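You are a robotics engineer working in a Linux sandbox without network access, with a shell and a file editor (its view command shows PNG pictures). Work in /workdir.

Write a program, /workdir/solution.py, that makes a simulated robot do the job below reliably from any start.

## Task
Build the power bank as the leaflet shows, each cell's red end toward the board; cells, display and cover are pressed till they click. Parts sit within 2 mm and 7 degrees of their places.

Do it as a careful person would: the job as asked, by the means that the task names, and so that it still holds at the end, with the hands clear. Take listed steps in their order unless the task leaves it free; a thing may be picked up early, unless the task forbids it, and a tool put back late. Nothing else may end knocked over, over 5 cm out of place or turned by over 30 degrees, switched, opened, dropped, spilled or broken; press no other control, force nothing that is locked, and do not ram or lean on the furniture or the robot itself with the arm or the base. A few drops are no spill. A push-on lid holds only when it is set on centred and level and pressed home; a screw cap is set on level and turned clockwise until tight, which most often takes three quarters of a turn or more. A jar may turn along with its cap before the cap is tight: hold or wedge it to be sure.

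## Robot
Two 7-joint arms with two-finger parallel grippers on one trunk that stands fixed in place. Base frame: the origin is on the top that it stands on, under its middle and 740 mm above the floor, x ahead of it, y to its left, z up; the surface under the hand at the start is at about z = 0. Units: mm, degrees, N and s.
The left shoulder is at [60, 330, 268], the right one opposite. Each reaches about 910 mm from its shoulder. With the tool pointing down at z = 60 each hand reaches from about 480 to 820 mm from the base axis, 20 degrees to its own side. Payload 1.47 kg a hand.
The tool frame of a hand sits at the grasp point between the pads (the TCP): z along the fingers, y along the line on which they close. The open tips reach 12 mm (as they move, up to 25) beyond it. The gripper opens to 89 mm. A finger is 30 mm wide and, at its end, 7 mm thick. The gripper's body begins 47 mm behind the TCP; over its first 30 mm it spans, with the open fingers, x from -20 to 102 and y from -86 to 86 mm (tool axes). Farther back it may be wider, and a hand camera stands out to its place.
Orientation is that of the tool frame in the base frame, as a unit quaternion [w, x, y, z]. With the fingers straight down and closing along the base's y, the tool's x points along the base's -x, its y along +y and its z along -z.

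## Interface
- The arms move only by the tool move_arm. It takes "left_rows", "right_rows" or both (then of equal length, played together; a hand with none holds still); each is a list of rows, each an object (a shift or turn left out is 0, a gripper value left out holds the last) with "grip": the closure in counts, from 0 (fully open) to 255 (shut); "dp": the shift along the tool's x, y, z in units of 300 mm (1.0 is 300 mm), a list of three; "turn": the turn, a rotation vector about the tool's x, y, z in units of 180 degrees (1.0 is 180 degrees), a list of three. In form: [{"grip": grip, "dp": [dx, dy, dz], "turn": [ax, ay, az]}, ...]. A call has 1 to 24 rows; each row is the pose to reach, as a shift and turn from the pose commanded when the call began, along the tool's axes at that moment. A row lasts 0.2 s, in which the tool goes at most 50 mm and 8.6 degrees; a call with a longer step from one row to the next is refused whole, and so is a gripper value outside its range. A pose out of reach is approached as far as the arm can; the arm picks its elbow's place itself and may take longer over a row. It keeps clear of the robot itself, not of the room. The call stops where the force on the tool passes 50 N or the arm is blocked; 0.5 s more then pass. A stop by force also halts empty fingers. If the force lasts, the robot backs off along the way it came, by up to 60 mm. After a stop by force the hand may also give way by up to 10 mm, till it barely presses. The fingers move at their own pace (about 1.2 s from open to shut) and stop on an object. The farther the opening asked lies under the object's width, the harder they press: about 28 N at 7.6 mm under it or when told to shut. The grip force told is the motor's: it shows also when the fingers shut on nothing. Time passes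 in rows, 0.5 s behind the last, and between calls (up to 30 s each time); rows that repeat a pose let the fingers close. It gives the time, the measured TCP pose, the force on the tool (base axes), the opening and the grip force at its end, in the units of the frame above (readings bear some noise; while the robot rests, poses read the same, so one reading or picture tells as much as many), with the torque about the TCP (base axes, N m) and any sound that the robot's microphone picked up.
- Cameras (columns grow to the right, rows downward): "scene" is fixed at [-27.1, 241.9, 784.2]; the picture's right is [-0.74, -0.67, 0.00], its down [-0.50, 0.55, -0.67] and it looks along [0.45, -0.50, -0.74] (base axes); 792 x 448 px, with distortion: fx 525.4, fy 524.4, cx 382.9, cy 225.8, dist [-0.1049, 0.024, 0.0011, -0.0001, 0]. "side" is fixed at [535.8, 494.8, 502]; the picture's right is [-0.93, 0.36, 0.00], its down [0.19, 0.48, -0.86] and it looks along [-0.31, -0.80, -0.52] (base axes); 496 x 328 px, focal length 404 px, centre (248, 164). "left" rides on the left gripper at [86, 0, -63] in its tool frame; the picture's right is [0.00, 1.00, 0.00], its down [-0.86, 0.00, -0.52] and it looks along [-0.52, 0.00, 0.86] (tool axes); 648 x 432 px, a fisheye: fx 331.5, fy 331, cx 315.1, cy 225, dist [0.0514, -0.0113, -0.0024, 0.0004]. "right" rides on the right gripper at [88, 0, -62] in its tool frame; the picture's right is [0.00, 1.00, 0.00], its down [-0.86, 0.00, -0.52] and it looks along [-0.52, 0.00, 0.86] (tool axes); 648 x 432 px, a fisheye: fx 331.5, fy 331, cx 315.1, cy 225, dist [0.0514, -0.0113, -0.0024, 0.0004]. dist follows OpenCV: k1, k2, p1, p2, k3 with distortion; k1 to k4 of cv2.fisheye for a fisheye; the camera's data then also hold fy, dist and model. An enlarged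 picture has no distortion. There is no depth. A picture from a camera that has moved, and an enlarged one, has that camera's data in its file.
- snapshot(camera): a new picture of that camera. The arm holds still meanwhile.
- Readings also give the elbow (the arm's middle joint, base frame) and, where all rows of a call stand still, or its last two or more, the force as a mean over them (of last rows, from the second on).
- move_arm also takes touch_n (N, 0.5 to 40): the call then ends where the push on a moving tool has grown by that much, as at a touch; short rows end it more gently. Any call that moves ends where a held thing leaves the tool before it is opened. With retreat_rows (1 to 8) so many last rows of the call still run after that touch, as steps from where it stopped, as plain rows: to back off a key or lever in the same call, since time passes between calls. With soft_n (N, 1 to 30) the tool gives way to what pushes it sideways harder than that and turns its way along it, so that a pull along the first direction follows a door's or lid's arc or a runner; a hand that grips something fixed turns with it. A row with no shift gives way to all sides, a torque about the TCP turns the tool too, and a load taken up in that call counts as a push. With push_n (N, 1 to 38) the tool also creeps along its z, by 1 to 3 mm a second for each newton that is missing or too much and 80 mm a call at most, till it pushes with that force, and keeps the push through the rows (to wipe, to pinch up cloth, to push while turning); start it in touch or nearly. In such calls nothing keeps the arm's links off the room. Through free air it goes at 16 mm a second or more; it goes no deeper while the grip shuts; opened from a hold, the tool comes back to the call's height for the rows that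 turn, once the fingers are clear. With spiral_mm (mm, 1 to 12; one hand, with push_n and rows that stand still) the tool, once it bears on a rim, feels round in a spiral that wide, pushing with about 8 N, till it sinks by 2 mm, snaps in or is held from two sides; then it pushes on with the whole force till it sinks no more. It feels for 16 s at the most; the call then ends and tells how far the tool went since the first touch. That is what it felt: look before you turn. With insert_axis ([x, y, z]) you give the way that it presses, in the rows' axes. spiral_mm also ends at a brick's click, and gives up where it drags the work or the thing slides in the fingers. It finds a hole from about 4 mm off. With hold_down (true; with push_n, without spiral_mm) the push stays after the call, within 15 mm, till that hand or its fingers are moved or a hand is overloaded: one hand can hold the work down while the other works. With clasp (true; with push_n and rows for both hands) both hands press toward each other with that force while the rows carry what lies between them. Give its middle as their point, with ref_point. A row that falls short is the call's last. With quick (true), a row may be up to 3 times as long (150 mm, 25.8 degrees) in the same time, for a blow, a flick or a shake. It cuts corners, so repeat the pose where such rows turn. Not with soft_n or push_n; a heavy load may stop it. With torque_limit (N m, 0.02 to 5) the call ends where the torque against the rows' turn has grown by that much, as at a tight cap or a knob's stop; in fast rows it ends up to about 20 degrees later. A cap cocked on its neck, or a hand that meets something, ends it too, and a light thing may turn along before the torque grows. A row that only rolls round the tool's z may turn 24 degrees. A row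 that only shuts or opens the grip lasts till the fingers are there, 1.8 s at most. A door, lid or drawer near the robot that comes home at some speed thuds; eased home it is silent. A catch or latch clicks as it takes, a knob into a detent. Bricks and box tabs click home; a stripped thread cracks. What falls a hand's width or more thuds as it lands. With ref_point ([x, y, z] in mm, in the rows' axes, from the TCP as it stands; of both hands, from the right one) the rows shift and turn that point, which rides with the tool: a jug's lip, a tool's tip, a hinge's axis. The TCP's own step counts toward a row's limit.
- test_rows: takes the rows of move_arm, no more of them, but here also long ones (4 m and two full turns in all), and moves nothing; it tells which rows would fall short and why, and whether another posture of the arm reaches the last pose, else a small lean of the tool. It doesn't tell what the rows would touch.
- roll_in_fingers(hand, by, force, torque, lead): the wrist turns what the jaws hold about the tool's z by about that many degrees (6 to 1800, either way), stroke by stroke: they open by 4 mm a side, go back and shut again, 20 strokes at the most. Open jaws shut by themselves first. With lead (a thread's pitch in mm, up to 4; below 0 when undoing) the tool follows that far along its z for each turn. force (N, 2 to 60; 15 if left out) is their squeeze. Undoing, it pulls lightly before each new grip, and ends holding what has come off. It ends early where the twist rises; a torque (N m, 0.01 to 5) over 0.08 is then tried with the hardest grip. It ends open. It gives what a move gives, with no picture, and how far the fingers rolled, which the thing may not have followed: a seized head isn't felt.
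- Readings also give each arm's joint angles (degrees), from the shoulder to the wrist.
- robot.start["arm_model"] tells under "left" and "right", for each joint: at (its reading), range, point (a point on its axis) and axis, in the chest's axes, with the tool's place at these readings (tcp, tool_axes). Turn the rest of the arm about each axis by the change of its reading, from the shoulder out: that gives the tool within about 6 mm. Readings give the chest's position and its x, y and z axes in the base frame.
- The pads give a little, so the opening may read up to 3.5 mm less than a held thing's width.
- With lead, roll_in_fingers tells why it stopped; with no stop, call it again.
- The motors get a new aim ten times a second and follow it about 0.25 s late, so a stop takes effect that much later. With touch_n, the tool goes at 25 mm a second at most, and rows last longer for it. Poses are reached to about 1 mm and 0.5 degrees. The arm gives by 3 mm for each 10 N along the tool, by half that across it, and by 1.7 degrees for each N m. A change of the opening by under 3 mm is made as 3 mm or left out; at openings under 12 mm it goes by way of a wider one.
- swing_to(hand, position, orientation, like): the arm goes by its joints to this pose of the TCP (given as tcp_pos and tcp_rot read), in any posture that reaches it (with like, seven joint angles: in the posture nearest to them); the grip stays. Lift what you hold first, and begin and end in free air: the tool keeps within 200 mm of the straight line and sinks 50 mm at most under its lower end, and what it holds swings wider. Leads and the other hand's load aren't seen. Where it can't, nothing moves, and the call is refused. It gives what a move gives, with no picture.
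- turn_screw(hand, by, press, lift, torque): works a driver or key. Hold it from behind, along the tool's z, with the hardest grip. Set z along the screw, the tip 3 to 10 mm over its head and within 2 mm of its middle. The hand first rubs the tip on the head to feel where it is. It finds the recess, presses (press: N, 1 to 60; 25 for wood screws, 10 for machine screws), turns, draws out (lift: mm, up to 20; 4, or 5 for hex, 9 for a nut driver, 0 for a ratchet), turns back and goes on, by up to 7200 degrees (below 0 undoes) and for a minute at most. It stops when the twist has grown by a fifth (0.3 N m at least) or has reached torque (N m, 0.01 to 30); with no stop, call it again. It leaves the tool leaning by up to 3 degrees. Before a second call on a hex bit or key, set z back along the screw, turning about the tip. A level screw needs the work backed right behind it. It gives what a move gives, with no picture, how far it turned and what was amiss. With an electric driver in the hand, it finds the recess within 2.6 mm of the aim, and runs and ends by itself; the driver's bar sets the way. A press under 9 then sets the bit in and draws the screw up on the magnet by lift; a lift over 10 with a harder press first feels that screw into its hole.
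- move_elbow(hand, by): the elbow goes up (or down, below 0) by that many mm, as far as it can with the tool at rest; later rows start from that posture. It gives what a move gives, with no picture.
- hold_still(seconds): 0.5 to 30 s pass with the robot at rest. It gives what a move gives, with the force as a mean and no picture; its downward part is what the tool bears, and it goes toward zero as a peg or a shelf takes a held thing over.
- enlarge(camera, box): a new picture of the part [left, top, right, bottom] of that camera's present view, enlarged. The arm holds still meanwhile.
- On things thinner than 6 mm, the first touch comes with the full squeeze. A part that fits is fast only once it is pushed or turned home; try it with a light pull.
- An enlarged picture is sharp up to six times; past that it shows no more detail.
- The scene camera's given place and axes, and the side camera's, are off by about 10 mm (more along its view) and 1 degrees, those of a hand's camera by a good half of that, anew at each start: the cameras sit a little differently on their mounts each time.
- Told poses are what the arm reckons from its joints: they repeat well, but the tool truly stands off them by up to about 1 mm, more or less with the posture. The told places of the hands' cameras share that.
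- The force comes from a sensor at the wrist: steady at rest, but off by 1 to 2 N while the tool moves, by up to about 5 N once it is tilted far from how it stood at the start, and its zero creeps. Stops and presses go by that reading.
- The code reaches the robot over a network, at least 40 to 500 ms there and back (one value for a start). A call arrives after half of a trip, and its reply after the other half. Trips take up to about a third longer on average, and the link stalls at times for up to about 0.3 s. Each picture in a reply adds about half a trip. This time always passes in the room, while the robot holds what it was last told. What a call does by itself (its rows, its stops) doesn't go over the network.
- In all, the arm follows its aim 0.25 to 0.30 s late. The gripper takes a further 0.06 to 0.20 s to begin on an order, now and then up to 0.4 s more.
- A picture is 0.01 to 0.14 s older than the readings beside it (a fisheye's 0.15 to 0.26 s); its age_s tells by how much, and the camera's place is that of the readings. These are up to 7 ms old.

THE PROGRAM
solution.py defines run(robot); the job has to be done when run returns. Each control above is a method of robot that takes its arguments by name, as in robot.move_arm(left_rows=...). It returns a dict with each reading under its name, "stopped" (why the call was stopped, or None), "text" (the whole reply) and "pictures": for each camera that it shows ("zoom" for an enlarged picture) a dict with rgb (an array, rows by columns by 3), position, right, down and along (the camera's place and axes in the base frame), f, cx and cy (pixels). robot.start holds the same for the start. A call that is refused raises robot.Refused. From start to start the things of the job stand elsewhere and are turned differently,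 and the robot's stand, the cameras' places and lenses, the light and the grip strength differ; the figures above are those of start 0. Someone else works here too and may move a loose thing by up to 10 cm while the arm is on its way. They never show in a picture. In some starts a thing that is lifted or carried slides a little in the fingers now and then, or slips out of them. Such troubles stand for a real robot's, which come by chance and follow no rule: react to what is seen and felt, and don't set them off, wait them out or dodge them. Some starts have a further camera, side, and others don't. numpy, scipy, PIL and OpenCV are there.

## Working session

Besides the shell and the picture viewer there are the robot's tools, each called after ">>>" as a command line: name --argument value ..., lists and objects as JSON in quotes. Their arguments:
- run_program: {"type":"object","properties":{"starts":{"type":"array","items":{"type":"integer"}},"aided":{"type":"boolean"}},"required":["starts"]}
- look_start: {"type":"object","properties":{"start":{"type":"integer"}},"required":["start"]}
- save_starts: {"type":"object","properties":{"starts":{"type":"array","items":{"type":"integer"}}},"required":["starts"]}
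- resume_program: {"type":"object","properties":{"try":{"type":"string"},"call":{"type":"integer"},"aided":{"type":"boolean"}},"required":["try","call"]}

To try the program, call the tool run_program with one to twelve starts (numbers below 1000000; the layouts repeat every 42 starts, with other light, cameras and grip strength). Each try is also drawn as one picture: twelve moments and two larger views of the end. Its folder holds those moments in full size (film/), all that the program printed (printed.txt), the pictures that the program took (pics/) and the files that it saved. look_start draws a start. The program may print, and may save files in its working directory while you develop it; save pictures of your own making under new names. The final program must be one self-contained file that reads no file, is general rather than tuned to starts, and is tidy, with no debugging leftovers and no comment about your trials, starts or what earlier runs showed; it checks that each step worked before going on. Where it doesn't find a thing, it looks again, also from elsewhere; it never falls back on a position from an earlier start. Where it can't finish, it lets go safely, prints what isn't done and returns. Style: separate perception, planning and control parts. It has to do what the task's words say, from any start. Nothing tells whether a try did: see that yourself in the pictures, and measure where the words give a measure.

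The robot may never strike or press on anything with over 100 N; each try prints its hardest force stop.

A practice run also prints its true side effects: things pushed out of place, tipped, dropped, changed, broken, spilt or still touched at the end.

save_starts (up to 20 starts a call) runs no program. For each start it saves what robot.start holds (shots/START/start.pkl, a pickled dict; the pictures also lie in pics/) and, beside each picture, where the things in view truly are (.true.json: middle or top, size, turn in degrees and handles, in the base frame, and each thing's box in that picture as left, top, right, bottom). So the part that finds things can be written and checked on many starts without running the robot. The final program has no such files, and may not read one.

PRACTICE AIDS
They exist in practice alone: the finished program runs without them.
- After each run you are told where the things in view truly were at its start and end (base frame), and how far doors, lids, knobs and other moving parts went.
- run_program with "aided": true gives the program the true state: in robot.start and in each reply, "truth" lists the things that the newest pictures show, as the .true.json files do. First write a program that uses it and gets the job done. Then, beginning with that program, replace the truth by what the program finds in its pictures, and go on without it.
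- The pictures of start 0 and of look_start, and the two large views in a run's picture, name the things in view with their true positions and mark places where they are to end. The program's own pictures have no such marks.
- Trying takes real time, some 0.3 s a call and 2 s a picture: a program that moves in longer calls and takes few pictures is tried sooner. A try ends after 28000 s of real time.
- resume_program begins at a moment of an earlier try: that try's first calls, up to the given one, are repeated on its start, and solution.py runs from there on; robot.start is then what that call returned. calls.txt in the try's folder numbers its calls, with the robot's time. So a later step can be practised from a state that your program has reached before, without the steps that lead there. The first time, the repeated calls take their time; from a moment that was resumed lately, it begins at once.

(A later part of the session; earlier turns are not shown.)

View /workdir/runs/036_start9/film.png

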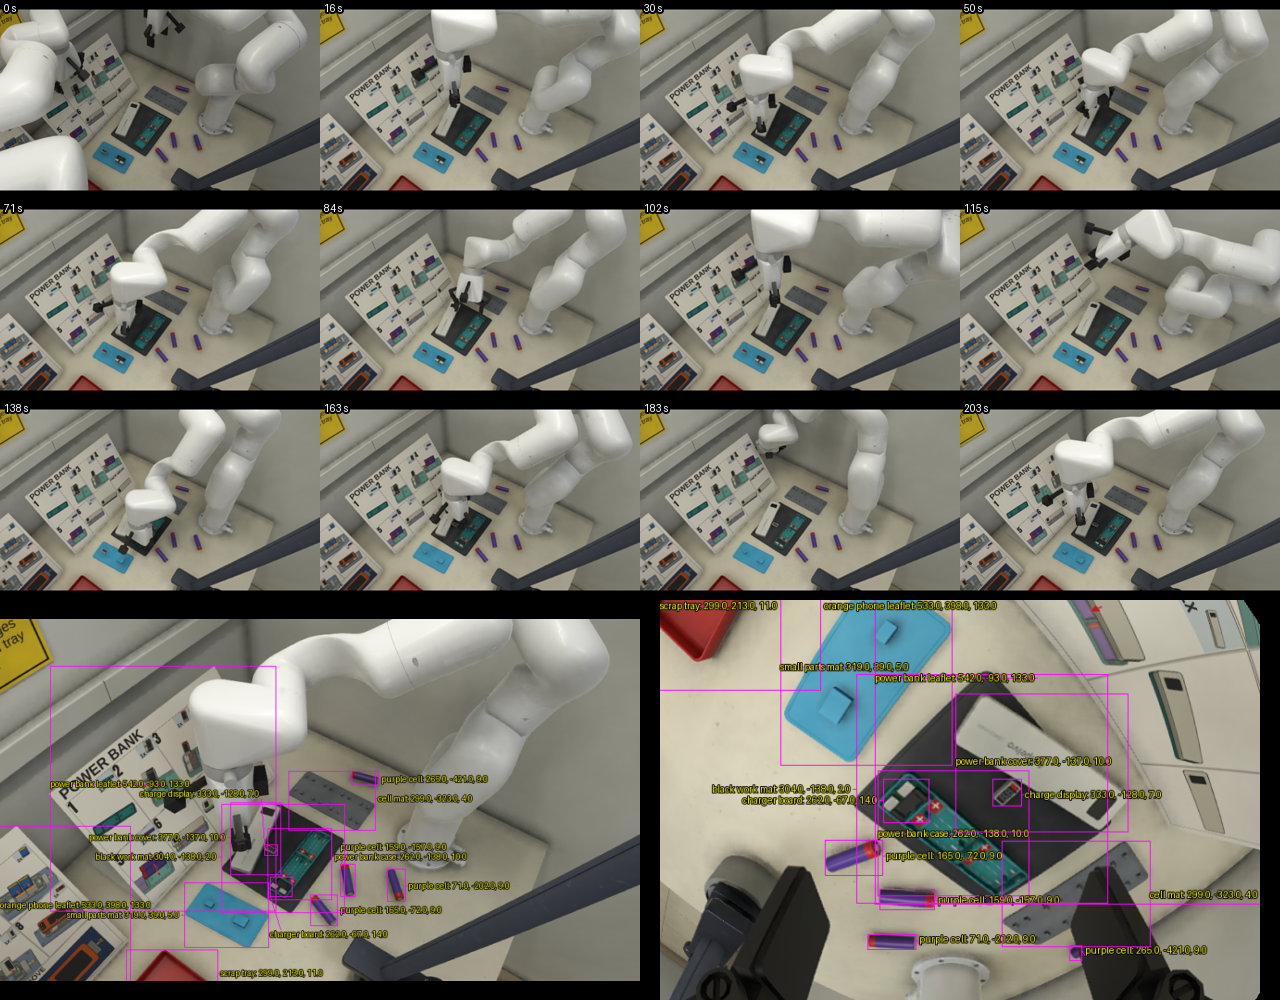

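```bash
cd /workdir && sed -n 188,362p runs/036_start9/log.txt | grep -v "fit_lying" | cut -c1-170 | head -120; cat src/e_find.py; ls runs/036_start9/pics | tail -30
```

```text
!! display: the display slipped out of the fingers
> review
  #119 move_arm 1 {} grip 0 [ 304.7 -120.5   65.8] w 88.8 F [0.  0.2 0. ]    
  #120 move_arm 3 {}  [ 307.6 -109.6  109.6] w 88.8 F [-0.3 -0.2 -0.2]    
> sweep
  #121 hold_still 0 {}  [ 307.4 -109.7  109.2] w 88.8 F [-0.3 -0.1 -0.2]    
  snapshot p38 (307.4 -109.7 109.2 | 180.0 0.3 75.6)
  fit p39 examine display span 8 q 0.00 n 0 (364.3 -56.0 1.5 | 0.0 0.0 -80.0) d [2. 0. 0. 0. 0. 0.]
  fit p39 examine display span 8 q 0.00 n 0 (364.3 -56.0 1.5 | 0.0 0.0 -80.0) d [2. 0. 0. 0. 0. 0.]
  fit p39 examine display span 12 q 0.00 n 0 (364.3 -56.0 1.5 | 0.0 0.0 -80.0) d [2. 0. 0. 0. 0. 0.]
  fit p39 examine display span 12 q 0.00 n 0 (364.3 -56.0 1.5 | 0.0 0.0 -80.0) d [2. 0. 0. 0. 0. 0.]
  fit p39 examine display span 8 q 0.00 n 0 (364.0 -54.0 1.5 | 0.0 0.0 -80.0) d [0. 0. 0. 0. 0. 0.]
  fit p39 examine display span 8 q 0.00 n 0 (364.0 -54.0 1.5 | 0.0 0.0 -80.0) d [0. 0. 0. 0. 0. 0.]
  fit p39 examine display span 12 q 0.00 n 0 (364.0 -54.0 1.5 | 0.0 0.0 -80.0) d [0. 0. 0. 0. 0. 0.]
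  fit p39 examine display span 12 q 0.00 n 0 (364.0 -54.0 1.5 | 0.0 0.0 -80.0) d [0. 0. 0. 0. 0. 0.]
  fit p39 examine display span 8 q 0.00 n 0 (364.0 -54.0 1.5 | 0.0 0.0 -80.0) d [0. 0. 0. 0. 0. 0.]
  fit p39 examine display span 8 q 0.00 n 0 (364.0 -54.0 1.5 | 0.0 0.0 -80.0) d [0. 0. 0. 0. 0. 0.]
  fit p39 examine display span 12 q 0.00 n 0 (364.0 -54.0 1.5 | 0.0 0.0 -80.0) d [0. 0. 0. 0. 0. 0.]
  fit p39 examine display span 12 q 0.00 n 0 (364.0 -54.0 1.5 | 0.0 0.0 -80.0) d [0. 0. 0. 0. 0. 0.]
  fit p40 examine display span 8 q 0.00 n 2 (252.0 -58.0 1.5 | 0.0 0.0 -90.0) d [-2.  6.  0.  0.  0.  0.]
  fit p40 examine display span 8 q 0.00 n 2 (252.0 -58.0 1.5 | 0.0 0.0 -90.0) d [-2.  6.  0.  0.  0.  0.]
  fit p40 examine display span 12 q 0.00 n 2 (252.0 -58.0 1.5 | 0.0 0.0 -90.0) d [-2.  6.  0.  0.  0.  0.]
  fit p40 examine display span 12 q 0.00 n 2 (252.0 -58.0 1.5 | 0.0 0.0 -90.0) d [-2.  6.  0.  0.  0.  0.]
  fit p40 examine display span 8 q 0.00 n 0 (254.0 -58.7 1.5 | 0.0 0.0 -90.0) d [-1.3  8.   0.   0.   0.   0. ]
  fit p40 examine display span 8 q 0.00 n 0 (254.0 -58.7 1.5 | 0.0 0.0 -90.0) d [-1.3  8.   0.   0.   0.   0. ]
  fit p40 examine display span 12 q 0.00 n 0 (254.0 -58.7 1.5 | 0.0 0.0 -90.0) d [-1.3  8.   0.   0.   0.   0. ]
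  fit p40 examine display span 12 q 0.00 n 0 (254.0 -58.7 1.5 | 0.0 0.0 -90.0) d [-1.3  8.   0.   0.   0.   0. ]
  fit p40 examine display span 8 q 0.00 n 0 (254.0 -58.7 1.5 | 0.0 0.0 -90.0) d [-1.3  8.   0.   0.   0.   0. ]
  fit p40 examine display span 8 q 0.00 n 0 (254.0 -58.7 1.5 | 0.0 0.0 -90.0) d [-1.3  8.   0.   0.   0.   0. ]
  fit p40 examine display span 12 q 0.00 n 0 (254.0 -58.7 1.5 | 0.0 0.0 -90.0) d [-1.3  8.   0.   0.   0.   0. ]
  fit p40 examine display span 12 q 0.00 n 0 (254.0 -58.7 1.5 | 0.0 0.0 -90.0) d [-1.3  8.   0.   0.   0.   0. ]
  fit p41 examine display span 8 q 0.88 n 32 (250.9 -55.4 1.5 | -0.0 0.0 89.7) d [ 3.4 -4.3 -0.  -0.   0.   9.7]
  fit p41 examine display span 8 q 0.88 n 32 (250.9 -55.4 1.5 | 0.0 0.0 89.7) d [ 3.4 -4.3 -0.   0.   0.   9.7]
  fit p41 examine display span 12 q 0.88 n 32 (250.9 -55.4 1.5 | -0.0 0.0 89.7) d [ 3.4 -4.3 -0.  -0.   0.   9.7]
  fit p41 examine display span 12 q 0.88 n 32 (250.9 -55.4 1.5 | 0.0 0.0 89.7) d [ 3.4 -4.3 -0.   0.   0.   9.7]
  fit p41 examine display span 8 q 0.00 n 1 (254.2 -57.4 1.5 | 0.0 0.0 89.5) d [ 2.  -8.   0.   0.   0.   9.5]
  fit p41 examine display span 8 q 0.00 n 1 (254.2 -57.4 1.5 | 0.0 0.0 89.5) d [ 2.  -8.   0.   0.   0.   9.5]
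  fit p41 examine display span 12 q 0.00 n 1 (254.2 -57.4 1.5 | 0.0 0.0 89.5) d [ 2.  -8.   0.   0.   0.   9.5]
  fit p41 examine display span 12 q 0.00 n 1 (254.2 -57.4 1.5 | 0.0 0.0 89.5) d [ 2.  -8.   0.   0.   0.   9.5]
  fit p41 examine display span 8 q 0.00 n 1 (254.2 -57.4 1.5 | 0.0 0.0 89.5) d [ 2.  -8.   0.   0.   0.   9.5]
  fit p41 examine display span 8 q 0.00 n 1 (254.2 -57.4 1.5 | 0.0 0.0 89.5) d [ 2.  -8.   0.   0.   0.   9.5]
  fit p41 examine display span 12 q 0.00 n 1 (254.2 -57.4 1.5 | 0.0 0.0 89.5) d [ 2.  -8.   0.   0.   0.   9.5]
  fit p41 examine display span 12 q 0.00 n 1 (254.2 -57.4 1.5 | 0.0 0.0 89.5) d [ 2.  -8.   0.   0.   0.   9.5]
  fit p42 examine display span 8 q 0.33 n 178 (261.3 -86.5 9.3 | 0.0 0.0 89.8) d [ 3.4 -0.4  2.3  0.   0.  -1. ]
  fit p42 examine display span 8 q 0.46 n 212 (267.2 -83.7 20.4 | -11.3 4.8 92.9) d [  6.1  -6.3  13.4 -11.4   4.6   2.4]
  fit p42 examine display span 12 q 0.33 n 178 (261.3 -86.5 9.3 | 0.0 0.0 89.8) d [ 3.4 -0.4  2.3  0.   0.  -1. ]
  fit p42 examine display span 12 q 0.46 n 212 (267.2 -83.7 20.4 | -11.3 4.8 92.9) d [  6.1  -6.3  13.4 -11.4   4.6   2.4]
  fit p43 examine display span 8 q 0.17 n 212 (75.8 -173.5 2.8 | -0.0 -0.0 75.5) d [-7.8  3.3 -4.2 -0.  -0.  10.9]
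  fit p43 examine display span 8 q 0.17 n 212 (80.8 -170.7 5.6 | -1.9 -1.8 77.6) d [-3.1 -0.  -1.4 -1.7 -2.  12.9]
  fit p43 examine display span 12 q 0.17 n 212 (75.8 -173.5 2.8 | -0.0 -0.0 75.5) d [-7.8  3.3 -4.2 -0.  -0.  10.9]
  fit p43 examine display span 12 q 0.17 n 212 (80.8 -170.7 5.6 | -1.9 -1.8 77.6) d [-3.1 -0.  -1.4 -1.7 -2.  12.9]
  fit p44 examine display span 8 q 0.42 n 212 (276.2 -82.8 21.3 | -0.0 -0.0 -91.4) d [-7.   4.9 14.3 -0.  -0.   1.2]
  fit p44 examine display span 8 q 0.45 n 212 (277.2 -83.2 21.1 | 4.2 -2.5 -89.4) d [-6.7  5.9 14.1  4.2 -2.3  3.3]
  fit p44 examine display span 12 q 0.42 n 212 (276.2 -82.8 21.3 | -0.0 -0.0 -91.4) d [-7.   4.9 14.3 -0.  -0.   1.2]
  fit p44 examine display span 12 q 0.45 n 212 (277.2 -83.2 21.1 | 4.2 -2.5 -89.4) d [-6.7  5.9 14.1  4.2 -2.3  3.3]
  fit p46 examine display span 8 q 0.00 n 11 (354.0 -62.0 1.5 | 0.0 0.0 -10.0) d [0. 0. 0. 0. 0. 0.]
  fit p46 examine display span 8 q 0.00 n 11 (354.0 -62.0 1.5 | 0.0 0.0 -10.0) d [0. 0. 0. 0. 0. 0.]
  fit p46 examine display span 12 q 0.00 n 11 (354.0 -62.0 1.5 | 0.0 0.0 -10.0) d [0. 0. 0. 0. 0. 0.]
  fit p46 examine display span 12 q 0.00 n 11 (354.0 -62.0 1.5 | 0.0 0.0 -10.0) d [0. 0. 0. 0. 0. 0.]
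  fit p46 examine display span 8 q 0.00 n 7 (354.0 -62.0 1.5 | 0.0 0.0 -10.0) d [0. 0. 0. 0. 0. 0.]
  fit p46 examine display span 8 q 0.00 n 7 (354.0 -62.0 1.5 | 0.0 0.0 -10.0) d [0. 0. 0. 0. 0. 0.]
  fit p46 examine display span 12 q 0.00 n 7 (354.0 -62.0 1.5 | 0.0 0.0 -10.0) d [0. 0. 0. 0. 0. 0.]
  fit p46 examine display span 12 q 0.00 n 7 (354.0 -62.0 1.5 | 0.0 0.0 -10.0) d [0. 0. 0. 0. 0. 0.]
  fit p46 examine display span 8 q 0.00 n 7 (354.0 -62.0 1.5 | 0.0 0.0 -10.0) d [0. 0. 0. 0. 0. 0.]
  fit p46 examine display span 8 q 0.00 n 7 (354.0 -62.0 1.5 | 0.0 0.0 -10.0) d [0. 0. 0. 0. 0. 0.]
  fit p46 examine display span 12 q 0.00 n 7 (354.0 -62.0 1.5 | 0.0 0.0 -10.0) d [0. 0. 0. 0. 0. 0.]
  fit p46 examine display span 12 q 0.00 n 7 (354.0 -62.0 1.5 | 0.0 0.0 -10.0) d [0. 0. 0. 0. 0. 0.]
  fit p47 examine display span 8 q 0.00 n 5 (378.0 -204.3 1.5 | 0.0 0.0 -0.5) d [2.  0.  0.  0.  0.  9.5]
  fit p47 examine display span 8 q 0.00 n 5 (378.0 -204.3 1.5 | 0.0 0.0 -0.5) d [2.  0.  0.  0.  0.  9.5]
  fit p47 examine display span 12 q 0.00 n 6 (376.7 -200.1 1.5 | 0.0 0.0 -0.5) d [0.  4.  0.  0.  0.  9.5]
  fit p47 examine display span 12 q 0.00 n 6 (376.7 -200.1 1.5 | 0.0 0.0 -0.5) d [0.  4.  0.  0.  0.  9.5]
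  fit p47 examine display span 8 q 0.00 n 0 (384.2 -203.4 1.5 | 0.0 0.0 9.1) d [ 8.   2.   0.   0.   0.  19.1]
  fit p47 examine display span 8 q 0.00 n 0 (384.2 -203.4 1.5 | 0.0 0.0 9.1) d [ 8.   2.   0.   0.   0.  19.1]
  fit p47 examine display span 12 q 0.00 n 0 (387.5 -208.1 1.5 | 0.0 0.0 -10.0) d [12. -2.  0.  0.  0.  0.]
  fit p47 examine display span 12 q 0.00 n 0 (387.5 -208.1 1.5 | 0.0 0.0 -10.0) d [12. -2.  0.  0.  0.  0.]
  fit p47 examine display span 8 q 0.00 n 4 (376.7 -200.1 1.5 | 0.0 0.0 -10.0) d [0. 4. 0. 0. 0. 0.]
  fit p47 examine display span 8 q 0.00 n 4 (376.7 -200.1 1.5 | 0.0 0.0 -10.0) d [0. 4. 0. 0. 0. 0.]
  fit p47 examine display span 12 q 0.00 n 4 (376.7 -200.1 1.5 | 0.0 0.0 -10.0) d [0. 4. 0. 0. 0. 0.]
  fit p47 examine display span 12 q 0.00 n 4 (376.7 -200.1 1.5 | 0.0 0.0 -10.0) d [0. 4. 0. 0. 0. 0.]
  fit p48 examine display span 8 q 0.00 n 2 (252.0 -58.0 1.5 | 0.0 0.0 -90.0) d [-2.  6.  0.  0.  0.  0.]
  fit p48 examine display span 8 q 0.00 n 2 (252.0 -58.0 1.5 | 0.0 0.0 -90.0) d [-2.  6.  0.  0.  0.  0.]
  fit p48 examine display span 12 q 0.00 n 2 (252.0 -58.0 1.5 | 0.0 0.0 -90.0) d [-2.  6.  0.  0.  0.  0.]
  fit p48 examine display span 12 q 0.00 n 2 (252.0 -58.0 1.5 | 0.0 0.0 -90.0) d [-2.  6.  0.  0.  0.  0.]
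  fit p48 examine display span 8 q 0.00 n 0 (254.0 -58.7 1.5 | 0.0 0.0 -90.0) d [-1.3  8.   0.   0.   0.   0. ]
  fit p48 examine display span 8 q 0.00 n 0 (254.0 -58.7 1.5 | 0.0 0.0 -90.0) d [-1.3  8.   0.   0.   0.   0. ]
  fit p48 examine display span 12 q 0.00 n 0 (254.0 -58.7 1.5 | 0.0 0.0 -90.0) d [-1.3  8.   0.   0.   0.   0. ]
  fit p48 examine display span 12 q 0.00 n 0 (254.0 -58.7 1.5 | 0.0 0.0 -90.0) d [-1.3  8.   0.   0.   0.   0. ]
  fit p48 examine display span 8 q 0.00 n 0 (254.0 -58.7 1.5 | 0.0 0.0 -90.0) d [-1.3  8.   0.   0.   0.   0. ]
  fit p48 examine display span 8 q 0.00 n 0 (254.0 -58.7 1.5 | 0.0 0.0 -90.0) d [-1.3  8.   0.   0.   0.   0. ]
  fit p48 examine display span 12 q 0.00 n 0 (254.0 -58.7 1.5 | 0.0 0.0 -90.0) d [-1.3  8.   0.   0.   0.   0. ]
  fit p48 examine display span 12 q 0.00 n 0 (254.0 -58.7 1.5 | 0.0 0.0 -90.0) d [-1.3  8.   0.   0.   0.   0. ]
  fit p49 examine display span 8 q 0.33 n 178 (261.3 -86.5 9.2 | 0.0 0.0 89.9) d [ 3.4 -0.3  2.2  0.   0.  -1. ]
  fit p49 examine display span 8 q 0.48 n 212 (267.1 -83.7 20.3 | -12.2 4.8 93.2) d [  6.   -6.2  13.3 -12.3   4.6   2.8]
  fit p49 examine display span 12 q 0.33 n 178 (261.3 -86.5 9.2 | 0.0 0.0 89.9) d [ 3.4 -0.3  2.2  0.   0.  -1. ]
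  fit p49 examine display span 12 q 0.48 n 212 (267.1 -83.7 20.3 | -12.2 4.8 93.2) d [  6.   -6.2  13.3 -12.3   4.6   2.8]
  fit p50 examine display span 8 q 0.49 n 212 (276.5 -82.4 22.4 | -0.0 -0.0 -91.0) d [-6.2  4.1 15.4 -0.  -0.  -7.1]
  fit p50 examine display span 8 q 0.45 n 212 (277.7 -83.2 20.7 | 7.2 -2.3 -88.4) d [-5.2  5.2 13.7  7.1 -2.6 -4.4]
  fit p50 examine display span 12 q 0.49 n 212 (276.5 -82.4 22.4 | -0.0 -0.0 -91.0) d [-6.2  4.1 15.4 -0.  -0.  -7.1]
  fit p50 examine display span 12 q 0.45 n 212 (277.7 -83.2 20.7 | 7.2 -2.3 -88.4) d [-5.2  5.2 13.7  7.1 -2.6 -4.4]
  fit p51 examine display span 8 q 0.58 n 114 (350.4 -126.6 2.5 | -0.0 0.0 93.3) d [-2.  -0.3 -4.5 -0.   0.  19.9]
  fit p51 examine display span 8 q 0.58 n 115 (349.9 -126.4 2.4 | 2.8 0.1 93.1) d [-2.   0.1 -4.6  2.8  0.6 19.7]
  fit p51 examine display span 12 q 0.58 n 114 (350.4 -126.6 2.5 | -0.0 0.0 93.3) d [-2.  -0.3 -4.5 -0.   0.  19.9]
  fit p51 examine display span 12 q 0.58 n 115 (349.9 -126.4 2.4 | 2.8 0.1 93.1) d [-2.   0.1 -4.6  2.8  0.6 19.7]
< sweep 4.3s leaflet 0.78 (537.1 -90.5 0.0 | 0.0 0.0 -90.5)
  fit p52 refit case span 3 q 0.89 n 532 (261.8 -137.4 2.8 | -0.1 -0.0 -90.2) d [ 0.2  0.2 -0.3 -0.1 -0.  -0. ]
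  fit p52 refit case span 3 q 0.93 n 532 (261.5 -137.9 2.1 | -1.1 -0.2 -90.1) d [ 0.7 -0.2 -1.  -1.1 -0.2  0.1]
  fit p53 refit cover span 3 q 1.00 n 241 (376.6 -136.4 3.1 | 0.0 0.0 104.4) d [ 0.2  0.  -0.3  0.   0.   0. ]
< review 4.9s 
  #138 move_arm 7 {}  [299.8 -90.6 301.1] w 88.8 F [-0.4 -0.2  0.2]    
> sweep
  #139 hold_still 0 {}  [299.8 -90.6 300.7] w 88.8 F [-0.2 -0.2 -0.2]    
  snapshot p54 (299.8 -90.6 300.7 | -179.8 -0.2 44.8)
  fit p55 examine display span 8 q 0.37 n 127 (623.2 -455.8 -1.3 | 0.0 -0.0 47.9) d [ -8.1  -6.3  -2.8   0.   -0.  -22.1]
  fit p55 examine display span 8 q 0.37 n 127 (619.8 -450.4 2.4 | 0.9 -2.6 47.5) d [ -4.2  -1.3   0.9   0.3  -2.8 -22.5]
  fit p55 examine display span 12 q 0.37 n 127 (623.2 -455.8 -1.3 | 0.0 -0.0 47.9) d [ -8.1  -6.3  -2.8   0.   -0.  -22.1]
  fit p55 examine display span 12 q 0.37 n 127 (619.8 -450.4 2.4 | 0.9 -2.6 47.5) d [ -4.2  -1.3   0.9   0.3  -2.8 -22.5]
  fit p55 examine display span 8 q 0.32 n 112 (623.3 -461.2 -10.2 | 0.0 0.0 47.9) d [-13.2  -8.3 -11.7   0.    0.  -22.1]
  fit p55 examine display span 8 q 0.58 n 84 (614.6 -449.3 1.6 | -1.9 8.5 48.3) d [ -4.9   4.    0.1  -0.3   8.8 -21.6]
  fit p55 examine display span 12 q 0.32 n 112 (623.3 -461.2 -10.2 | 0.0 0.0 47.9) d [-13.2  -8.3 -11.7   0.    0.  -22.1]
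  fit p55 examine display span 12 q 0.58 n 84 (614.6 -449.3 1.6 | -1.9 8.5 48.3) d [ -4.9   4.    0.1  -0.3   8.8 -21.6]


def bench_colour(view):
    """The colour of the bench and the other pale things in a picture."""
    pixels = view.smooth(1.0)[::4, ::4].reshape(-1, 3)
    paleness = pixels.min(axis=1)
    low, high = np.percentile(paleness, (70, 92))
    return np.maximum(np.median(pixels[(paleness >= low) & (paleness <= high)], axis=0), 1)


def tints(view, bench):
    """Maps, from 0 to 1, of how surely each pixel shows each tint."""
    def ramp(value, low, high):
        return np.clip((value - low) / (high - low), 0, 1)

    def over(a, b):
        return (a - b) / (a + b + 0.1)

    r, g, b = np.moveaxis(view.smooth(0.5) / bench, -1, 0)
    maps = {'red': ramp(over(r, np.maximum(g, b)), 0.06, 0.2),
            'purple': ramp(over(b, g), 0.08, 0.22) * ramp(over(r, g), -0.04, 0.04) * ramp(over(b, r), -0.05, 0.08),
            'teal': ramp(over(g, r), 0.06, 0.18) * ramp(over(b, g), 0.16, 0.1),
            'green': ramp(over(g, np.maximum(r, b)), 0.05, 0.11),
            'dark': ramp(np.maximum(np.maximum(r, g), b), 0.6, 0.38),
            'light': ramp(np.minimum(np.minimum(r, g), b), 0.45, 0.7)}
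    maps['vivid'] = np.minimum(maps['red'] + maps['purple'] + maps['teal'], 1)
    # A small white thing is a little bluer than the bench, and lighter than what lies close round it.
    r, _, b = np.moveaxis(view.smooth(1.2) / bench, -1, 0)
    around = ndimage.grey_opening(b, int(20 * view.focal[0] / view.pose[2, 3]))
    maps['white'] = maps['light'] * ramp(over(b, r), 0.008, 0.02) * ramp(over(b, around), 0.02, 0.045)
    return maps


class TintMap:
    """A view's tints laid out on a grid over the bench, as they would be at one height or another."""
    STEP = 2.0
    GRID = np.stack(np.mgrid[BENCH[0][0] - 100:BENCH[1][0] + 100:STEP, BENCH[0][1] - 100:BENCH[1][1] + 100:STEP], -1)

    def __init__(self, view, bench):
        self.view, self.maps, self.layers = view, tints(view, bench), {}

    def layer(self, tint, height):
        """A tint over the grid; where the view doesn't reach, it is neither there nor missing."""
        height = 4 * round(height / 4)
        if height not in self.layers:
            points = np.dstack([self.GRID, np.full(self.GRID.shape[:2], height)])
            pixels = self.view.project(points)
            seen = self.view.inside(pixels)
            seen[seen] = ~self.view.hidden(points[seen])
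            columns, rows = np.moveaxis(np.where(seen[..., None], pixels + 0.5, 0).astype(int), -1, 0)
            self.layers[height] = seen, {name: values[rows, columns] for name, values in self.maps.items()}
        seen, layers = self.layers[height]
        return np.where(seen, 1 - layers[tint[1:]] if tint[0] == '!' else layers[tint], 0.4)

    def propose(self, shape, allowed, count):
        """Rough poses at which the shape's patches show, the likeliest first, with their scores.

        allowed(points) tells which places are worth a thought."""
        anchor = shape.patches[0][1].mean(axis=0)
        patches = [(self.layer(tint, shape.level + points[:, 2].mean()), points - anchor)
                   for tint, points in shape.patches]
        seeds = np.argwhere(patches[0][0] > 0.6)
        seeds = seeds[allowed(np.c_[self.GRID[tuple(seeds.T)], np.full(len(seeds), shape.level + anchor[2])])]
        reach = max(np.linalg.norm(points, axis=1).max() for _, points in patches)
        found = []
        for yaw in np.arange(*shape.yaws, min(10, np.degrees(1.7 * self.STEP / reach))):
            turn, cells, scores = rot('z', yaw), seeds, np.ones(len(seeds))
            for layer, points in patches:
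                steps = np.round((points @ turn.T)[:, :2] / self.STEP).astype(int)
                shown = layer.take((cells @ (layer.shape[1], 1))[:, None] + steps @ (layer.shape[1], 1), mode='clip')
                scores = scores * (0.15 + 0.85 * shown.mean(axis=1))
                cells, scores = cells[scores > 0.2], scores[scores > 0.2]
            found.append(np.c_[self.GRID[tuple(cells.T)] - (turn @ anchor)[:2], np.full(len(cells), yaw), scores])
        found, result = np.concatenate(found), []
        while len(found) and len(result) < count:
            x, y, yaw, score = found[found[:, 3].argmax()]
            result.append((flat_pose(x, y, shape.level, yaw), score))
            found = found[(np.linalg.norm(found[:, :2] - (x, y), axis=1) > max(12, 0.25 * reach))
                          | (np.abs(wrap(found[:, 2] - yaw)) > 45)]
        return result


class Ground:
    """Where the wide pictures have shown the bare bench, and where the dark mat."""

    def __init__(self):
        self.plain = np.zeros((2, *TintMap.GRID.shape[:2]), bool)

    def add(self, tint_map):
        self.plain |= [tint_map.layer('light', 0) > 0.7, tint_map.layer('dark', 0) > 0.45]

    def evenness(self, points):
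        """The share of these points that lie on one of the two."""
        cells = np.round((points[:, :2] - TintMap.GRID[0, 0]) / TintMap.STEP).astype(int)
        return self.plain[:, cells[:, 0], cells[:, 1]].mean(axis=1).max() if len(points) else 1.0


def colours_agree(view, shape, place):
    def sample(points):
        points = apply(place, points)
        pixels = view.project(points)
        return view.sample(pixels, 1.0)[view.inside(pixels) & ~view.hidden(points)]

    return shape.has_colours(sample, apply(inverse(place), view.pose[:3, 3]))
156_zoom.json
156_zoom.png
157_zoom.json
157_zoom.png
158_zoom.json
158_zoom.png
159_zoom.json
159_zoom.png
160_zoom.json
160_zoom.png
161_zoom.json
161_zoom.png
164_right.json
164_right.png
165_zoom.json
165_zoom.png
173_zoom.json
173_zoom.png
175_right.json
175_right.png
176_zoom.json
176_zoom.png
180_right.json
180_right.png
181_zoom.json
181_zoom.png
187_right.json
187_right.png
188_zoom.json
188_zoom.png
```

```bash
cd /workdir && cat src/b_parts.py
```

```text
# ======================================================================== parts

BENCH = ((0, -500), (680, 180))    # corners of the area in which the parts may lie

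# Mixes of red, green, blue and tealness that are higher on the inner side of an edge than on the outer side.
DARK = (-0.33, -0.34, -0.33, 0.0)
BLACK = (-0.33, -0.34, -0.33, -2.0)
WHITE = (0.0, 0.5, 0.5, 0.0)
NOT_WHITE = (0.0, -0.5, -0.5, 0.0)
PALE = (0.0, 0.0, 1.0, 0.0)
RED = (1.0, -1.0, 0.0, 0.0)
WARM = (1.0, 0.0, 0.0, 0.0)
TEAL = (-1.0, 1.0, 0.0, 0.0)
MAGENTA = (0.5, -1.0, 0.5, 0.0)
RED_NOT_PURPLE = (0.7, 0.0, -0.7, 0.0)
GREEN = (-0.3, 0.7, -0.9, 0.0)
BLUE = (-1.0, 0.0, 1.0, 0.0)
ANY = (0.0, 0.0, 0.0, 0.0)    # for an edge whose outer side may be lighter or darker


@dataclass
class Edges:
    """Points on a thing's edges, with the way along, the way out and the colour inside."""
    points: np.ndarray
    along: np.ndarray
    out: np.ndarray
    colour: np.ndarray

    def __getitem__(self, keep):
        return Edges(self.points[keep], self.along[keep], self.out[keep], self.colour[keep])

    def __len__(self):
        return len(self.points)

    @staticmethod
    def join(pieces):
        return Edges(*(np.concatenate([getattr(piece, name) for piece in pieces])
                       for name in ('points', 'along', 'out', 'colour')))

    def moved(self, place):
        return Edges(apply(place, self.points), self.along @ place[:3, :3].T, self.out @ place[:3, :3].T, self.colour)

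    def facing(self, eye):
        return np.sum((eye - self.points) * self.out, axis=1) > 0


def line(a, b, out, colour, gap=1.0, margin=0.5):
    a, b = np.asarray(a, float), np.asarray(b, float)
    length = np.linalg.norm(b - a)
    count = max(2, int((length - 2 * margin) / gap + 1.437))
    share = np.linspace(margin, length - margin, count)[:, None] / length
    return Edges(a + share * (b - a), *(np.tile(np.asarray(v, float), (count, 1))
                                        for v in (unit(b - a), out, colour)))


def mirrored(lines):
    """Lines, each as (from, to, way out, colour), and their mirror images across y."""
    return Edges.join([line(*(np.multiply(v, (1, sign, 1)) for v in (a, b, out)), colour, 0.6, 0.3)
                       for a, b, out, colour in lines for sign in (1, -1)])


def rectangle(xs, ys, z, colour, gap=1.0, margin=0.5, sides='xXyY'):
    """Edges of a level rectangle; x and y name its low sides, X and Y its high ones."""
    (x0, x1), (y0, y1) = sorted(xs), sorted(ys)
    ends = {'x': ((x0, y0), (x0, y1), (-1, 0, 0)), 'X': ((x1, y0), (x1, y1), (1, 0, 0)),
            'y': ((x0, y0), (x1, y0), (0, -1, 0)), 'Y': ((x0, y1), (x1, y1), (0, 1, 0))}
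    return Edges.join([line((*ends[s][0], z), (*ends[s][1], z), ends[s][2], colour, gap, margin)
                       for s in sides])


def silhouette(xs, ys, zs, colour, eye, gap=1.0, margin=0.5, sides='xXyY'):
    """Outline of an upright box: the top of the walls turned away, the foot of the others."""
    foot, top = (rectangle(xs, ys, z, colour, gap, margin, sides) for z in zs)
    return Edges.join([foot[foot.facing(eye)], top[~top.facing(eye)]])


def ring(x, radius, angles, axial, radial, colour):
    """An arc round the x axis whose way out is axial or radial."""
    c, s, ones = np.cos(angles), np.sin(angles), np.ones(len(angles))
    return Edges(np.c_[x * ones, radius * c, radius * s], np.c_[0 * c, -s, c],
                 np.c_[axial * ones, radial * c, radial * s], np.tile(colour, (len(angles), 1)))


def patch(tint, xs, ys, z, counts=(3, 3)):
    """A level grid of points that show one tint ('!' before it: any other)."""
    return tint, np.array([(x, y, z) for x in np.linspace(*xs, counts[0]) for y in np.linspace(*ys, counts[1])])


@dataclass
class Hold:
    """A way to take a part: across its y (turn 0) or its x (turn 90), the finger tips down to a level.

    The hand may be offset along the part, rolled and skewed against it, and pitched by up to so much."""
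    turn: float
    width: float
    levels: tuple
    offsets: tuple
    rolls: tuple = (0,)
    skews: tuple = (0,)
    pitch: float = 30
    cost: float = 0.0


class Shape:
    """A kind of thing: its box, its edges as seen from an eye, and the walls that hide them."""
    name, low, high, walls, holds = '', (0, 0, 0), (0, 0, 0), (), ()
    patches = ()    # how it looks from afar; the first patch is the one that is sought first
    level = 1.5     # about how high its frame is when it lies on the bench
    spread = (6, 6, 4, 1.5, 1.5, 10)    # how far off a guess of its pose may be, along and about each axis
    settled = (6, 6, 4, 0.01, 0.01, 10)    # the same if it lies flat
    tolerance = 0.25    # how far an edge in a picture may be from its place
    evidence = 0.6      # the share of its edges that must be there for it to count as seen
    twin = None     # a pose, in its own frame, in which it looks much the same
    yaws = (-180, 180)
    rolls = (0,)    # turns about its x that make no difference to it
    proud = 0.0     # how far over its seat it rests before the click
    drop = 1.5      # how far over that it may be let go
    presses = ()    # the forces with which it is pressed home, one after the other
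    play = (1.6, 1.6, 3.0, 7, 7, 5)    # how far off its seat it may rest, along and about each axis
    fallen = ()     # its shapes when it has fallen on another face; from afar they all look like the first
    tips = ()       # of such a shape: turns about its y from which it tips onto a face nearer to the upright

    def edges(self, eye):
        raise NotImplementedError

    def gap(self, points):
        return box_distance(points, np.eye(4), self.low, self.high)

    def outline(self):
        return corners(self.low, self.high)

    def solids(self):
        """Boxes that hide what is behind the thing."""
        return [(self.low, self.high)]

    def has_colours(self, sample, eye):
        """Whether its colours rule out a mix-up that its edges allow; sample(points) gives the colours in view."""
        return True

    def tipped(self):
        """The poses from which it tips onto the spot where it lay."""
        turned = [pose(rotation=rot('y', angle)) for angle in self.tips]
        pivots = [min(apply(place, self.outline()), key=lambda corner: corner[2]) for place in turned]
        return [shifted(place, (-np.sign(angle) * self.high[0] - x, 0, self.drop - z))
                for angle, place, (x, _, z) in zip(self.tips, turned, pivots)]

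    @property
    def middle(self):
        return (np.array(self.low) + self.high) / 2


class Case(Shape):
    name, low, high = 'case', (-88.8, -23.5, 0), (88.8, 23.5, 13)
    settled = (3, 3, 0.4, 0.2, 0.2, 3)
    RIM, DIVIDER, FLOOR = 9.8, 11.9, 2.0
    BAYS, LANES = (-20.8, 50.0), (-11.05, 11.05)
    BOARD_SEAT = pose((-71.55, 0, 7.0))
    COVER_SEAT = pose((0, 0, RIM))
    WALLS = ([((-89, 21.4, 0), (89, 23.3, 9.4)), ((-89, -23.3, 0), (89, -21.4, 9.4)), ((-86, -20, 0), (-84.5, 20, 9))]
             + [((x - 2.6, -20, 0), (x + 2.6, 20, 11.5)) for x in (-56.3, 14.6, 85.4)]
             + [((x + dx - 3.3, -1.8, 0), (x + dx + 3.3, 1.8, 11)) for x in BAYS for dx in (-23.9, 23.9)])
    holds = (Hold(0, 47, (2.5,), (0, 15, -15, 30, -30, 50, -50, 68, -68)),)
    patches = (patch('teal', (14, 15), (-12, 12), 9, (1, 3)), patch('vivid', (-50, 80), (-14, 14), 8, (8, 3)),
               patch('red', (-49, -43), (-11, 11), 7, (2, 2)), patch('red', (22, 28), (-11, 11), 7, (2, 2)),
               patch('teal', (85, 86), (-14, 14), 8, (1, 4)), patch('!teal', (-80, 80), (-30, 30), 6, (8, 2)),
               patch('!teal', (-95, 95), (-15, 15), 6, (2, 3)))

    def __init__(self, content=()):
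        """The content, each part's shape with its place, hides some edges; the cells bring their own."""
        self.cells = [(shape, place) for shape, place in content if isinstance(shape, Cell)]
        taken = [tuple(place[:2, 3]) for _, place in self.cells]
        self.marks = [piece for spot in itertools.product(self.BAYS, self.LANES) if spot not in taken
                      for piece in self._marks(*spot)]
        self.tolerance = 0.4 if self.cells else Shape.tolerance
        self.walls = self.WALLS + [(place[:3, 3] + low, place[:3, 3] + high)
                                   for shape, place in content for low, high in shape.solids()]

    def _marks(self, x, y):
        yield rectangle((x - 30, x - 17.95), (y - 7, y + 7), self.FLOOR, RED, 1.5, 1.5)
        yield rectangle((x + 20.8, x + 28.9), (y - 0.9, y + 0.9), self.FLOOR, WARM, 1.5, 0.6)
        x, y = x - 24.15, y + 0.8
        for sign, tip in ((-1, 'xy'), (1, 'XY')):
            yield rectangle((x + sign * 0.9, x + sign * 4.2), (y - 0.9, y + 0.9), self.FLOOR, WHITE, 1, 0.6,
                            'yY' + tip[0])
            yield rectangle((x - 0.9, x + 0.9), (y + sign * 0.9, y + sign * 4.2), self.FLOOR, WHITE, 1, 0.6,
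                            'xX' + tip[1])

    def edges(self, eye):
        outer = Edges.join([silhouette((-88.8, 88.8), (-23.5, 23.5), (1.0, self.RIM), TEAL, eye, gap, 7.5, sides)
                            for gap, sides in ((2, 'yY'), (0.8, 'xX'))])
        inner = rectangle((-86.9, 86.9), (-21.6, 21.6), self.RIM, DARK, 2, 6, 'xyY')
        pieces = [*self.marks, outer, inner[~inner.facing(eye)]]
        for shape, place in self.cells:
            cell = shape.edges(apply(inverse(place), eye)).moved(place)
            # Of a cell's long edges, only an outer and upper one stands out well.
            sharp = (cell.out[:, 1] * place[1, 3] > 0) & (cell.out[:, 2] > 0)
            pieces.append(cell[sharp | (np.abs(cell.along[:, 0]) < 0.9)])
        return Edges.join(pieces)

    def gap(self, points):
        solids = [((-88.8, -23.5, 0), (88.8, 23.5, self.RIM)), ((-88.8, -4, 0), (-86, 4, 13)),
                  ((9, -23.5, 0), (20, 23.5, 13)), ((82.8, -23.5, 0), (88.8, 23.5, 13)),
                  ((-58.4, -21, 0), (-53.7, 21, self.DIVIDER))]
        return np.min([box_distance(points, np.eye(4), *solid) for solid in solids], axis=0)

    def solids(self):
        return self.walls

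    @classmethod
    def cell_seat(cls, bay, lane):
        return pose((cls.BAYS[bay], cls.LANES[lane], cls.FLOOR + Cell.RADIUS))


class BoardUpsideDown(Shape):
    """A plain green plate."""
    name, low, high = 'board', (-12.5, -18, 0), (12.5, 18, 7.2)
    holds, tips, drop, yaws = (Hold(0, 36, (2.2,), (0, 9.5, -9.5), pitch=60),), (103, -103), 4.5, (-90, 90)
    spread, evidence = (6, 6, 4, 5, 5, 10), 0.7
    patches = (patch('green', (-9, 9), (-15, 15), 7, (3, 5)), patch('!green', (-17, 17), (-12, 12), 7, (2, 3)),
               patch('!green', (-8, 8), (-23, 23), 7, (3, 2)))

    def edges(self, eye):
        return silhouette((-12.5, 12.5), (-18, 18), (5.7, 7.2), GREEN, eye)

    def has_colours(self, sample, eye):
        r, g, b = sample(self.patches[0][1])[:, :3].T
        return np.sum(g > 1.2 * np.maximum(r, b)) > 9


class Board(Shape):
    name, low, high = 'board', (-12.5, -18, 0), (12.5, 18, 7)
    fallen = (BoardUpsideDown(),)
    DISPLAY_SEAT = pose((4.8, 0, 4.9))
    GLARE = 1.4    # against the dark inside of the case its shells look larger, and so nearer by this much
    holds, drop, level = (Hold(0, 36, (2.6,), (-4, 0)),), 4.0, 7.0
    twin, play = flat_pose(-15.7, 0, 0, 180), (1.5, 1.5, 2.0, 5, 5, 5)
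    patches = (patch('light', (-9.5, -6), (7, 14), 7, (2, 3)), patch('light', (-9.5, -6), (-14, -7), 7, (2, 3)),
               patch('dark', (1, 10), (-15, 15), 6, (3, 5)), patch('!light', (-9, -6), (0, 0), 5, (3, 1)),
               patch('!light', (-17, -17), (-14, 14), 3, (1, 5)), patch('!light', (-8, -8), (-22, 22), 3, (1, 2)),
               patch('!dark', (18, 18), (-14, 14), 0, (1, 4)))

    def has_colours(self, sample, eye):
        """The USB shells are much lighter than what lies behind them."""
        shells, frame = (sample(patch('', xs, (-15, 15), 7, (2, 4))[1])[:, :3] for xs in ((-9.5, -6), (1, 10)))
        return min(len(shells), len(frame)) > 3 and np.median(shells) > 1.4 * np.median(frame)

    def edges(self, eye):
        """The two USB shells, the black blocks and frame behind them, and the foot of the green board."""
        lines = [((-11.5, 3.26, 6.8), (-4, 3.26, 6.8), (0, -1, 0), WARM)]
        outer = mirrored([((-11.5, 17.6, 6.8), (-4, 17.6, 6.8), (0, 1, 0), WARM),
                          ((-1, 17.8, 6.8), (11.5, 17.8, 6.8), (0, 1, 0), BLACK)])
        if eye[0] < 0:
            lines += [((-3.45, 4, 6.8), (-3.45, 17, 6.8), (1, 0, 0), WARM),
                      ((11.9, 14.8, 6.65), (11.9, 17.4, 6.65), (1, 0, 0), BLACK),
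                      ((11.9, 0, 6.7), (11.9, 13, 6.7), (1, 0, 0), BLACK),
                      ((-12.5, 0, 0), (-12.5, 17.5, 0), (-1, 0, 0), GREEN)]
        else:
            lines += [((-3.45, 4, 7.3), (-3.45, 17, 7.3), (1, 0, 0), WARM),
                      ((-12.2, 4, 7.15), (-12.2, 17, 7.15), (-1, 0, 0), WARM),
                      ((12.3, 0, 0), (12.3, 17.5, 0), (1, 0, 0), GREEN)]
        if eye[0] < -12.5 - 0.3 * eye[2]:
            lines += [((-12.5, 5.5, 4.1), (-12.5, 15.7, 4.1), (0, 0, -1), BLUE),
                      ((-12.5, 16.7, 2.2), (-12.5, 16.7, 6), (0, 1, 0), DARK)]
        return Edges.join([mirrored(lines), outer[~outer.facing(eye)]])


class DisplayOnFace(Shape):
    """A plain white block."""
    name, low, high = 'display', (-6, -12, 0), (6, 12, 8)
    holds, tips, yaws = (Hold(0, 24, (2.2, 3.0), (0, 2, -2), pitch=60),), (74, -74, 68, -68), (-90, 90)
    spread, evidence = (6, 6, 4, 5, 5, 10), 0.7
    patches = (patch('white', (-2, 2), (-4, 4), 9, (2, 3)), patch('white', (-2.5, 2.5), (-9.5, 9.5), 9, (3, 2)),
               patch('!white', (-8.5, 8.5), (-10, 10), 9, (2, 6)), patch('!white', (-4, 4), (-16, 16), 9, (3, 2)))

    def edges(self, eye):
        (x, y, z), top = self.high, self.high[2] - 0.2
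        ridges = rectangle((0.2 - x, x - 0.2), (0.2 - y, y - 0.2), top, WHITE, 0.8, 0.8)
        steep = np.sum(unit(eye - ridges.points) * ridges.out, axis=1) > 0.2
        return Edges.join([ridges[steep], silhouette((-x, x), (-y, y), (0.2, z - 0.2), ANY, eye, 0.8, 0.8)])

    def has_colours(self, sample, eye):
        x, y, z = self.high
        top = sample(patch('', (2 - x, x - 2), (2 - y, y - 2), z, (3, 9))[1])[:, :3]
        return len(top) > 9 and top.min() > 0.6 * top.max()


class DisplayOnSide(DisplayOnFace):
    low, high, holds = (-4, -12, 0), (4, 12, 12), (Hold(0, 24, (4.0,), (0,), pitch=60),)

    def __init__(self, side):
        """Its face is toward +x (side 1) or -x (side -1)."""
        self.side, self.tips = side, (-66 * side, -56 * side)

    def edges(self, eye):
        face = rectangle((-4.92, 4.92), (-10.9, 10.9), 3.95, NOT_WHITE, 0.6)
        shown = [face.moved(pose((0, 0, 6), rot('y', 90 * self.side)))] * int(self.side * unit(eye)[0] > 0.25)
        return Edges.join([super().edges(eye), *shown])

    def has_colours(self, sample, eye):
        """The red mark shows on the side in view only if that is the face."""
        r, g = sample([(4 * np.sign(eye[0]), y, z) for y in (-9, 9) for z in (4, 6, 8)])[:, :2].T
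        marked = np.any(r - g > 0.14 * (r + g))
        return super().has_colours(sample, eye) and marked == (self.side * eye[0] > 0)


class Display(Shape):
    name, low, high = 'display', (-6, -12, 0), (6, 12, 8)
    fallen = (DisplayOnFace(), DisplayOnSide(-1), DisplayOnSide(1))
    holds, proud, level = (Hold(0, 24, (3.0,), (0,)), Hold(90, 12, (3.0,), (0,), cost=10)), 1.2, 7.0
    drop, presses = 3.0, (14, 22, 30)
    patches = (patch('red', (-2.5, 2.5), (9, 9), 8, (3, 1)), patch('dark', (-2.5, 2.5), (-8, 3), 8, (2, 4)),
               patch('!red', (-4, 4), (15, 18), 6, (3, 2)), patch('!red', (-9, 9), (6, 12), 6, (2, 2)),
               patch('!dark', (-7, 7), (-9, 5), 6, (2, 4)), patch('!dark', (-3, 3), (-13, -13), 6, (3, 1)))

    def edges(self, eye):
        return Edges.join([rectangle((-5, 5), (6.9, 10.95), 7.95, RED, 0.5),
                           rectangle((-4.92, 4.92), (-10.9, 6.95), 7.95, DARK, 0.6, 0.5, 'xXy'),
                           silhouette((-6.03, 6.03), (-12, 12), (0.6, 7.65), ANY, eye, 0.8, 0.8)])


class Cell(Shape):
    name, low, high = 'cell', (-32.5, -9.2, -9.2), (32.5, 9.2, 9.2)
    RADIUS = 9.2
    holds = (Hold(0, 18.4, (-4.5, -3.0), (0, 8, -8, 16, -16, 23, -23), (0, 8, -8, 15, -15), pitch=50),
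             Hold(90, 65, (-4.5,), (0, 5, -5, 9, -9, 12, -12, 14, -14), skews=(0, 12, -12), pitch=50, cost=18),
             Hold(0, 18.4, (-4.5,), (0, 12, -12, 22, -22), skews=(15, -15, 30, -30, 42, -42), pitch=50))
    rolls, proud, drop, level = (0, 8, -8, 15, -15), 7.3, 7.0, 10.5
    spread, play, presses = (6, 6, 4, 0.01, 4, 10), (3.5, 3.5, 3.6, 180, 7, 6), (15, 23, 32)
    patches = (patch('red', (-29, -25), (-4, 4), 5, (2, 3)), patch('purple', (-17, 0), (-5, 5), 4),
               patch('purple', (8, 27), (-5, 5), 4), patch('!purple', (-12, 28), (-14, 14), 0, (5, 2)))

    def gap(self, points):
        return np.maximum(np.abs(points[..., 0]) - 32.5, np.hypot(points[..., 1], points[..., 2]) - self.RADIUS)

    def solids(self):
        return [((-31.4, -y, -z), (31.4, y, z)) for y, z in ((8.55, 2.5), (6.3, 6.3), (2.5, 8.55))]

    def has_colours(self, sample, eye):
        """The end toward -x is the red one."""
        ends = {sign: sample([(sign * x, y, 5) for x in (25, 27, 29) for y in (-3, 0, 3)]) for sign in (-1, 1)}
        return all(sign * np.median(colours @ RED_NOT_PURPLE) < 0 for sign, colours in ends.items() if len(colours))

    def edges(self, eye):
        bearing = np.arctan2(eye[2], eye[1])
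        half = np.arccos(min(1.0, self.RADIUS / max(np.hypot(eye[1], eye[2]), 1e-6)))
        arc = bearing + np.radians(np.linspace(-65, 65, 25))
        pieces = [ring(-22.0, 9.1, arc, 1, 0, RED_NOT_PURPLE)]
        for sign, rim, pole, colour in ((-1, (-31.6, 8.85), (-32.05, 4.5), RED),
                                        (1, (32.2, 8.55), (32.5, 6.45), MAGENTA)):
            out = np.array([0, np.cos(bearing + sign * half), np.sin(bearing + sign * half)])
            pieces.append(line(9.05 * out + (-27, 0, 0), 9.05 * out + (31, 0, 0), out, MAGENTA, 1.2))
            if sign * eye[0] > 34:
                pieces.append(ring(*rim, arc + np.pi, 0, 1, MAGENTA))
            else:
                pieces.append(ring(*rim, arc, sign, 0, MAGENTA))
            if sign * eye[0] > 32 + 0.5 * np.hypot(eye[1], eye[2]):
                pieces.append(ring(*pole, np.radians(np.arange(0, 360, 10)), 0, -1, colour))
        return Edges.join(pieces)


class Cover(Shape):
    name, low, high = 'cover', (-88.8, -23.5, 0), (88.8, 23.5, 13)
    holds, proud = (Hold(0, 47, (3.5, 4.5), (0, 15, -15, 30, -30, 50, -50, 68, -68), (0, 5, -5)),), 1.3
    play, presses = (1.8, 1.8, 3.0, 4, 2, 1.5), (24, 32, 40)
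    patches = (patch('dark', (-70, -64), (-4, 4), 13, (2, 2)), patch('dark', (-73.5, -60), (-11.5, 11.5), 13, (3, 4)),
               patch('light', (-82, -52), (-13, 13), 13, (2, 4)), patch('light', (-74, -60), (-19, 19), 13, (3, 2)),
               patch('light', (-45, 80), (-16, 16), 13, (8, 3)))

    def edges(self, eye):
        return Edges.join([rectangle((-76.85, -56.85), (-14.95, 14.95), 13, DARK, 0.7, 3)]
                          + [silhouette((-88.8, 88.8), (-23.45, 23.45), (-0.2, 11.65), PALE, eye, gap, 7.5, sides)
                             for gap, sides in ((2, 'yY'), (0.8, 'xX'))])


class Leaflet(Shape):
    """It leans on a stand; its x runs along its foot, its y away from the reader."""
    name, low, high = 'leaflet', (-210, -96.5, 0), (210, 96.5, 265)
    FOOT, UP, OUT = np.array([0, -96.5, 0]), unit((0, 193, 265)), unit((0, -265, 193))
    level, yaws = 0.0, (-112, -68)

    def __init__(self):
        drawn = (patch('purple', (-166, -138), (60, 76), 0), patch('teal', (-160, -128), (36, 44), 0),
                 patch('!vivid', (-165, -125), (90, 100), 0), patch('dark', (-89, -87), (72, 76), 0, (1, 2)),
                 patch('dark', (14, 17), (78, 82), 0, (1, 2)), patch('dark', (116, 118), (62, 68), 0, (1, 2)),
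                 patch('teal', (-48, -8), (153, 178), 0), patch('teal', (68, 98), (150, 172), 0),
                 patch('purple', (150, 182), (191, 209), 0))
        self.patches = [(tint, self.FOOT + points[:, :2] @ np.array([(1, 0, 0), self.UP])) for tint, points in drawn]

    def gap(self, points):
        return np.maximum(super().gap(points), (points - self.FOOT) @ self.OUT)


@dataclass(eq=False)
class Thing:
    shape: Shape
    pose: np.ndarray

    def gap(self, points):
        return self.shape.gap(apply(inverse(self.pose), points))

    def outline(self):
        return apply(self.pose, self.shape.outline())

    @property
    def middle(self):
        return apply(self.pose, self.shape.middle)

    @property
    def top(self):
        return float(self.outline()[:, 2].max())


CASE, BOARD, DISPLAY, CELL, COVER, LEAFLET = Case(), Board(), Display(), Cell(), Cover(), Leaflet()

# The leaflet's steps: each part with its seat in the case.
STEPS = ((BOARD, Case.BOARD_SEAT), (DISPLAY, Case.BOARD_SEAT @ Board.DISPLAY_SEAT),
         *((CELL, Case.cell_seat(bay, lane)) for bay in (0, 1) for lane in (0, 1)), (COVER, Case.COVER_SEAT))
```

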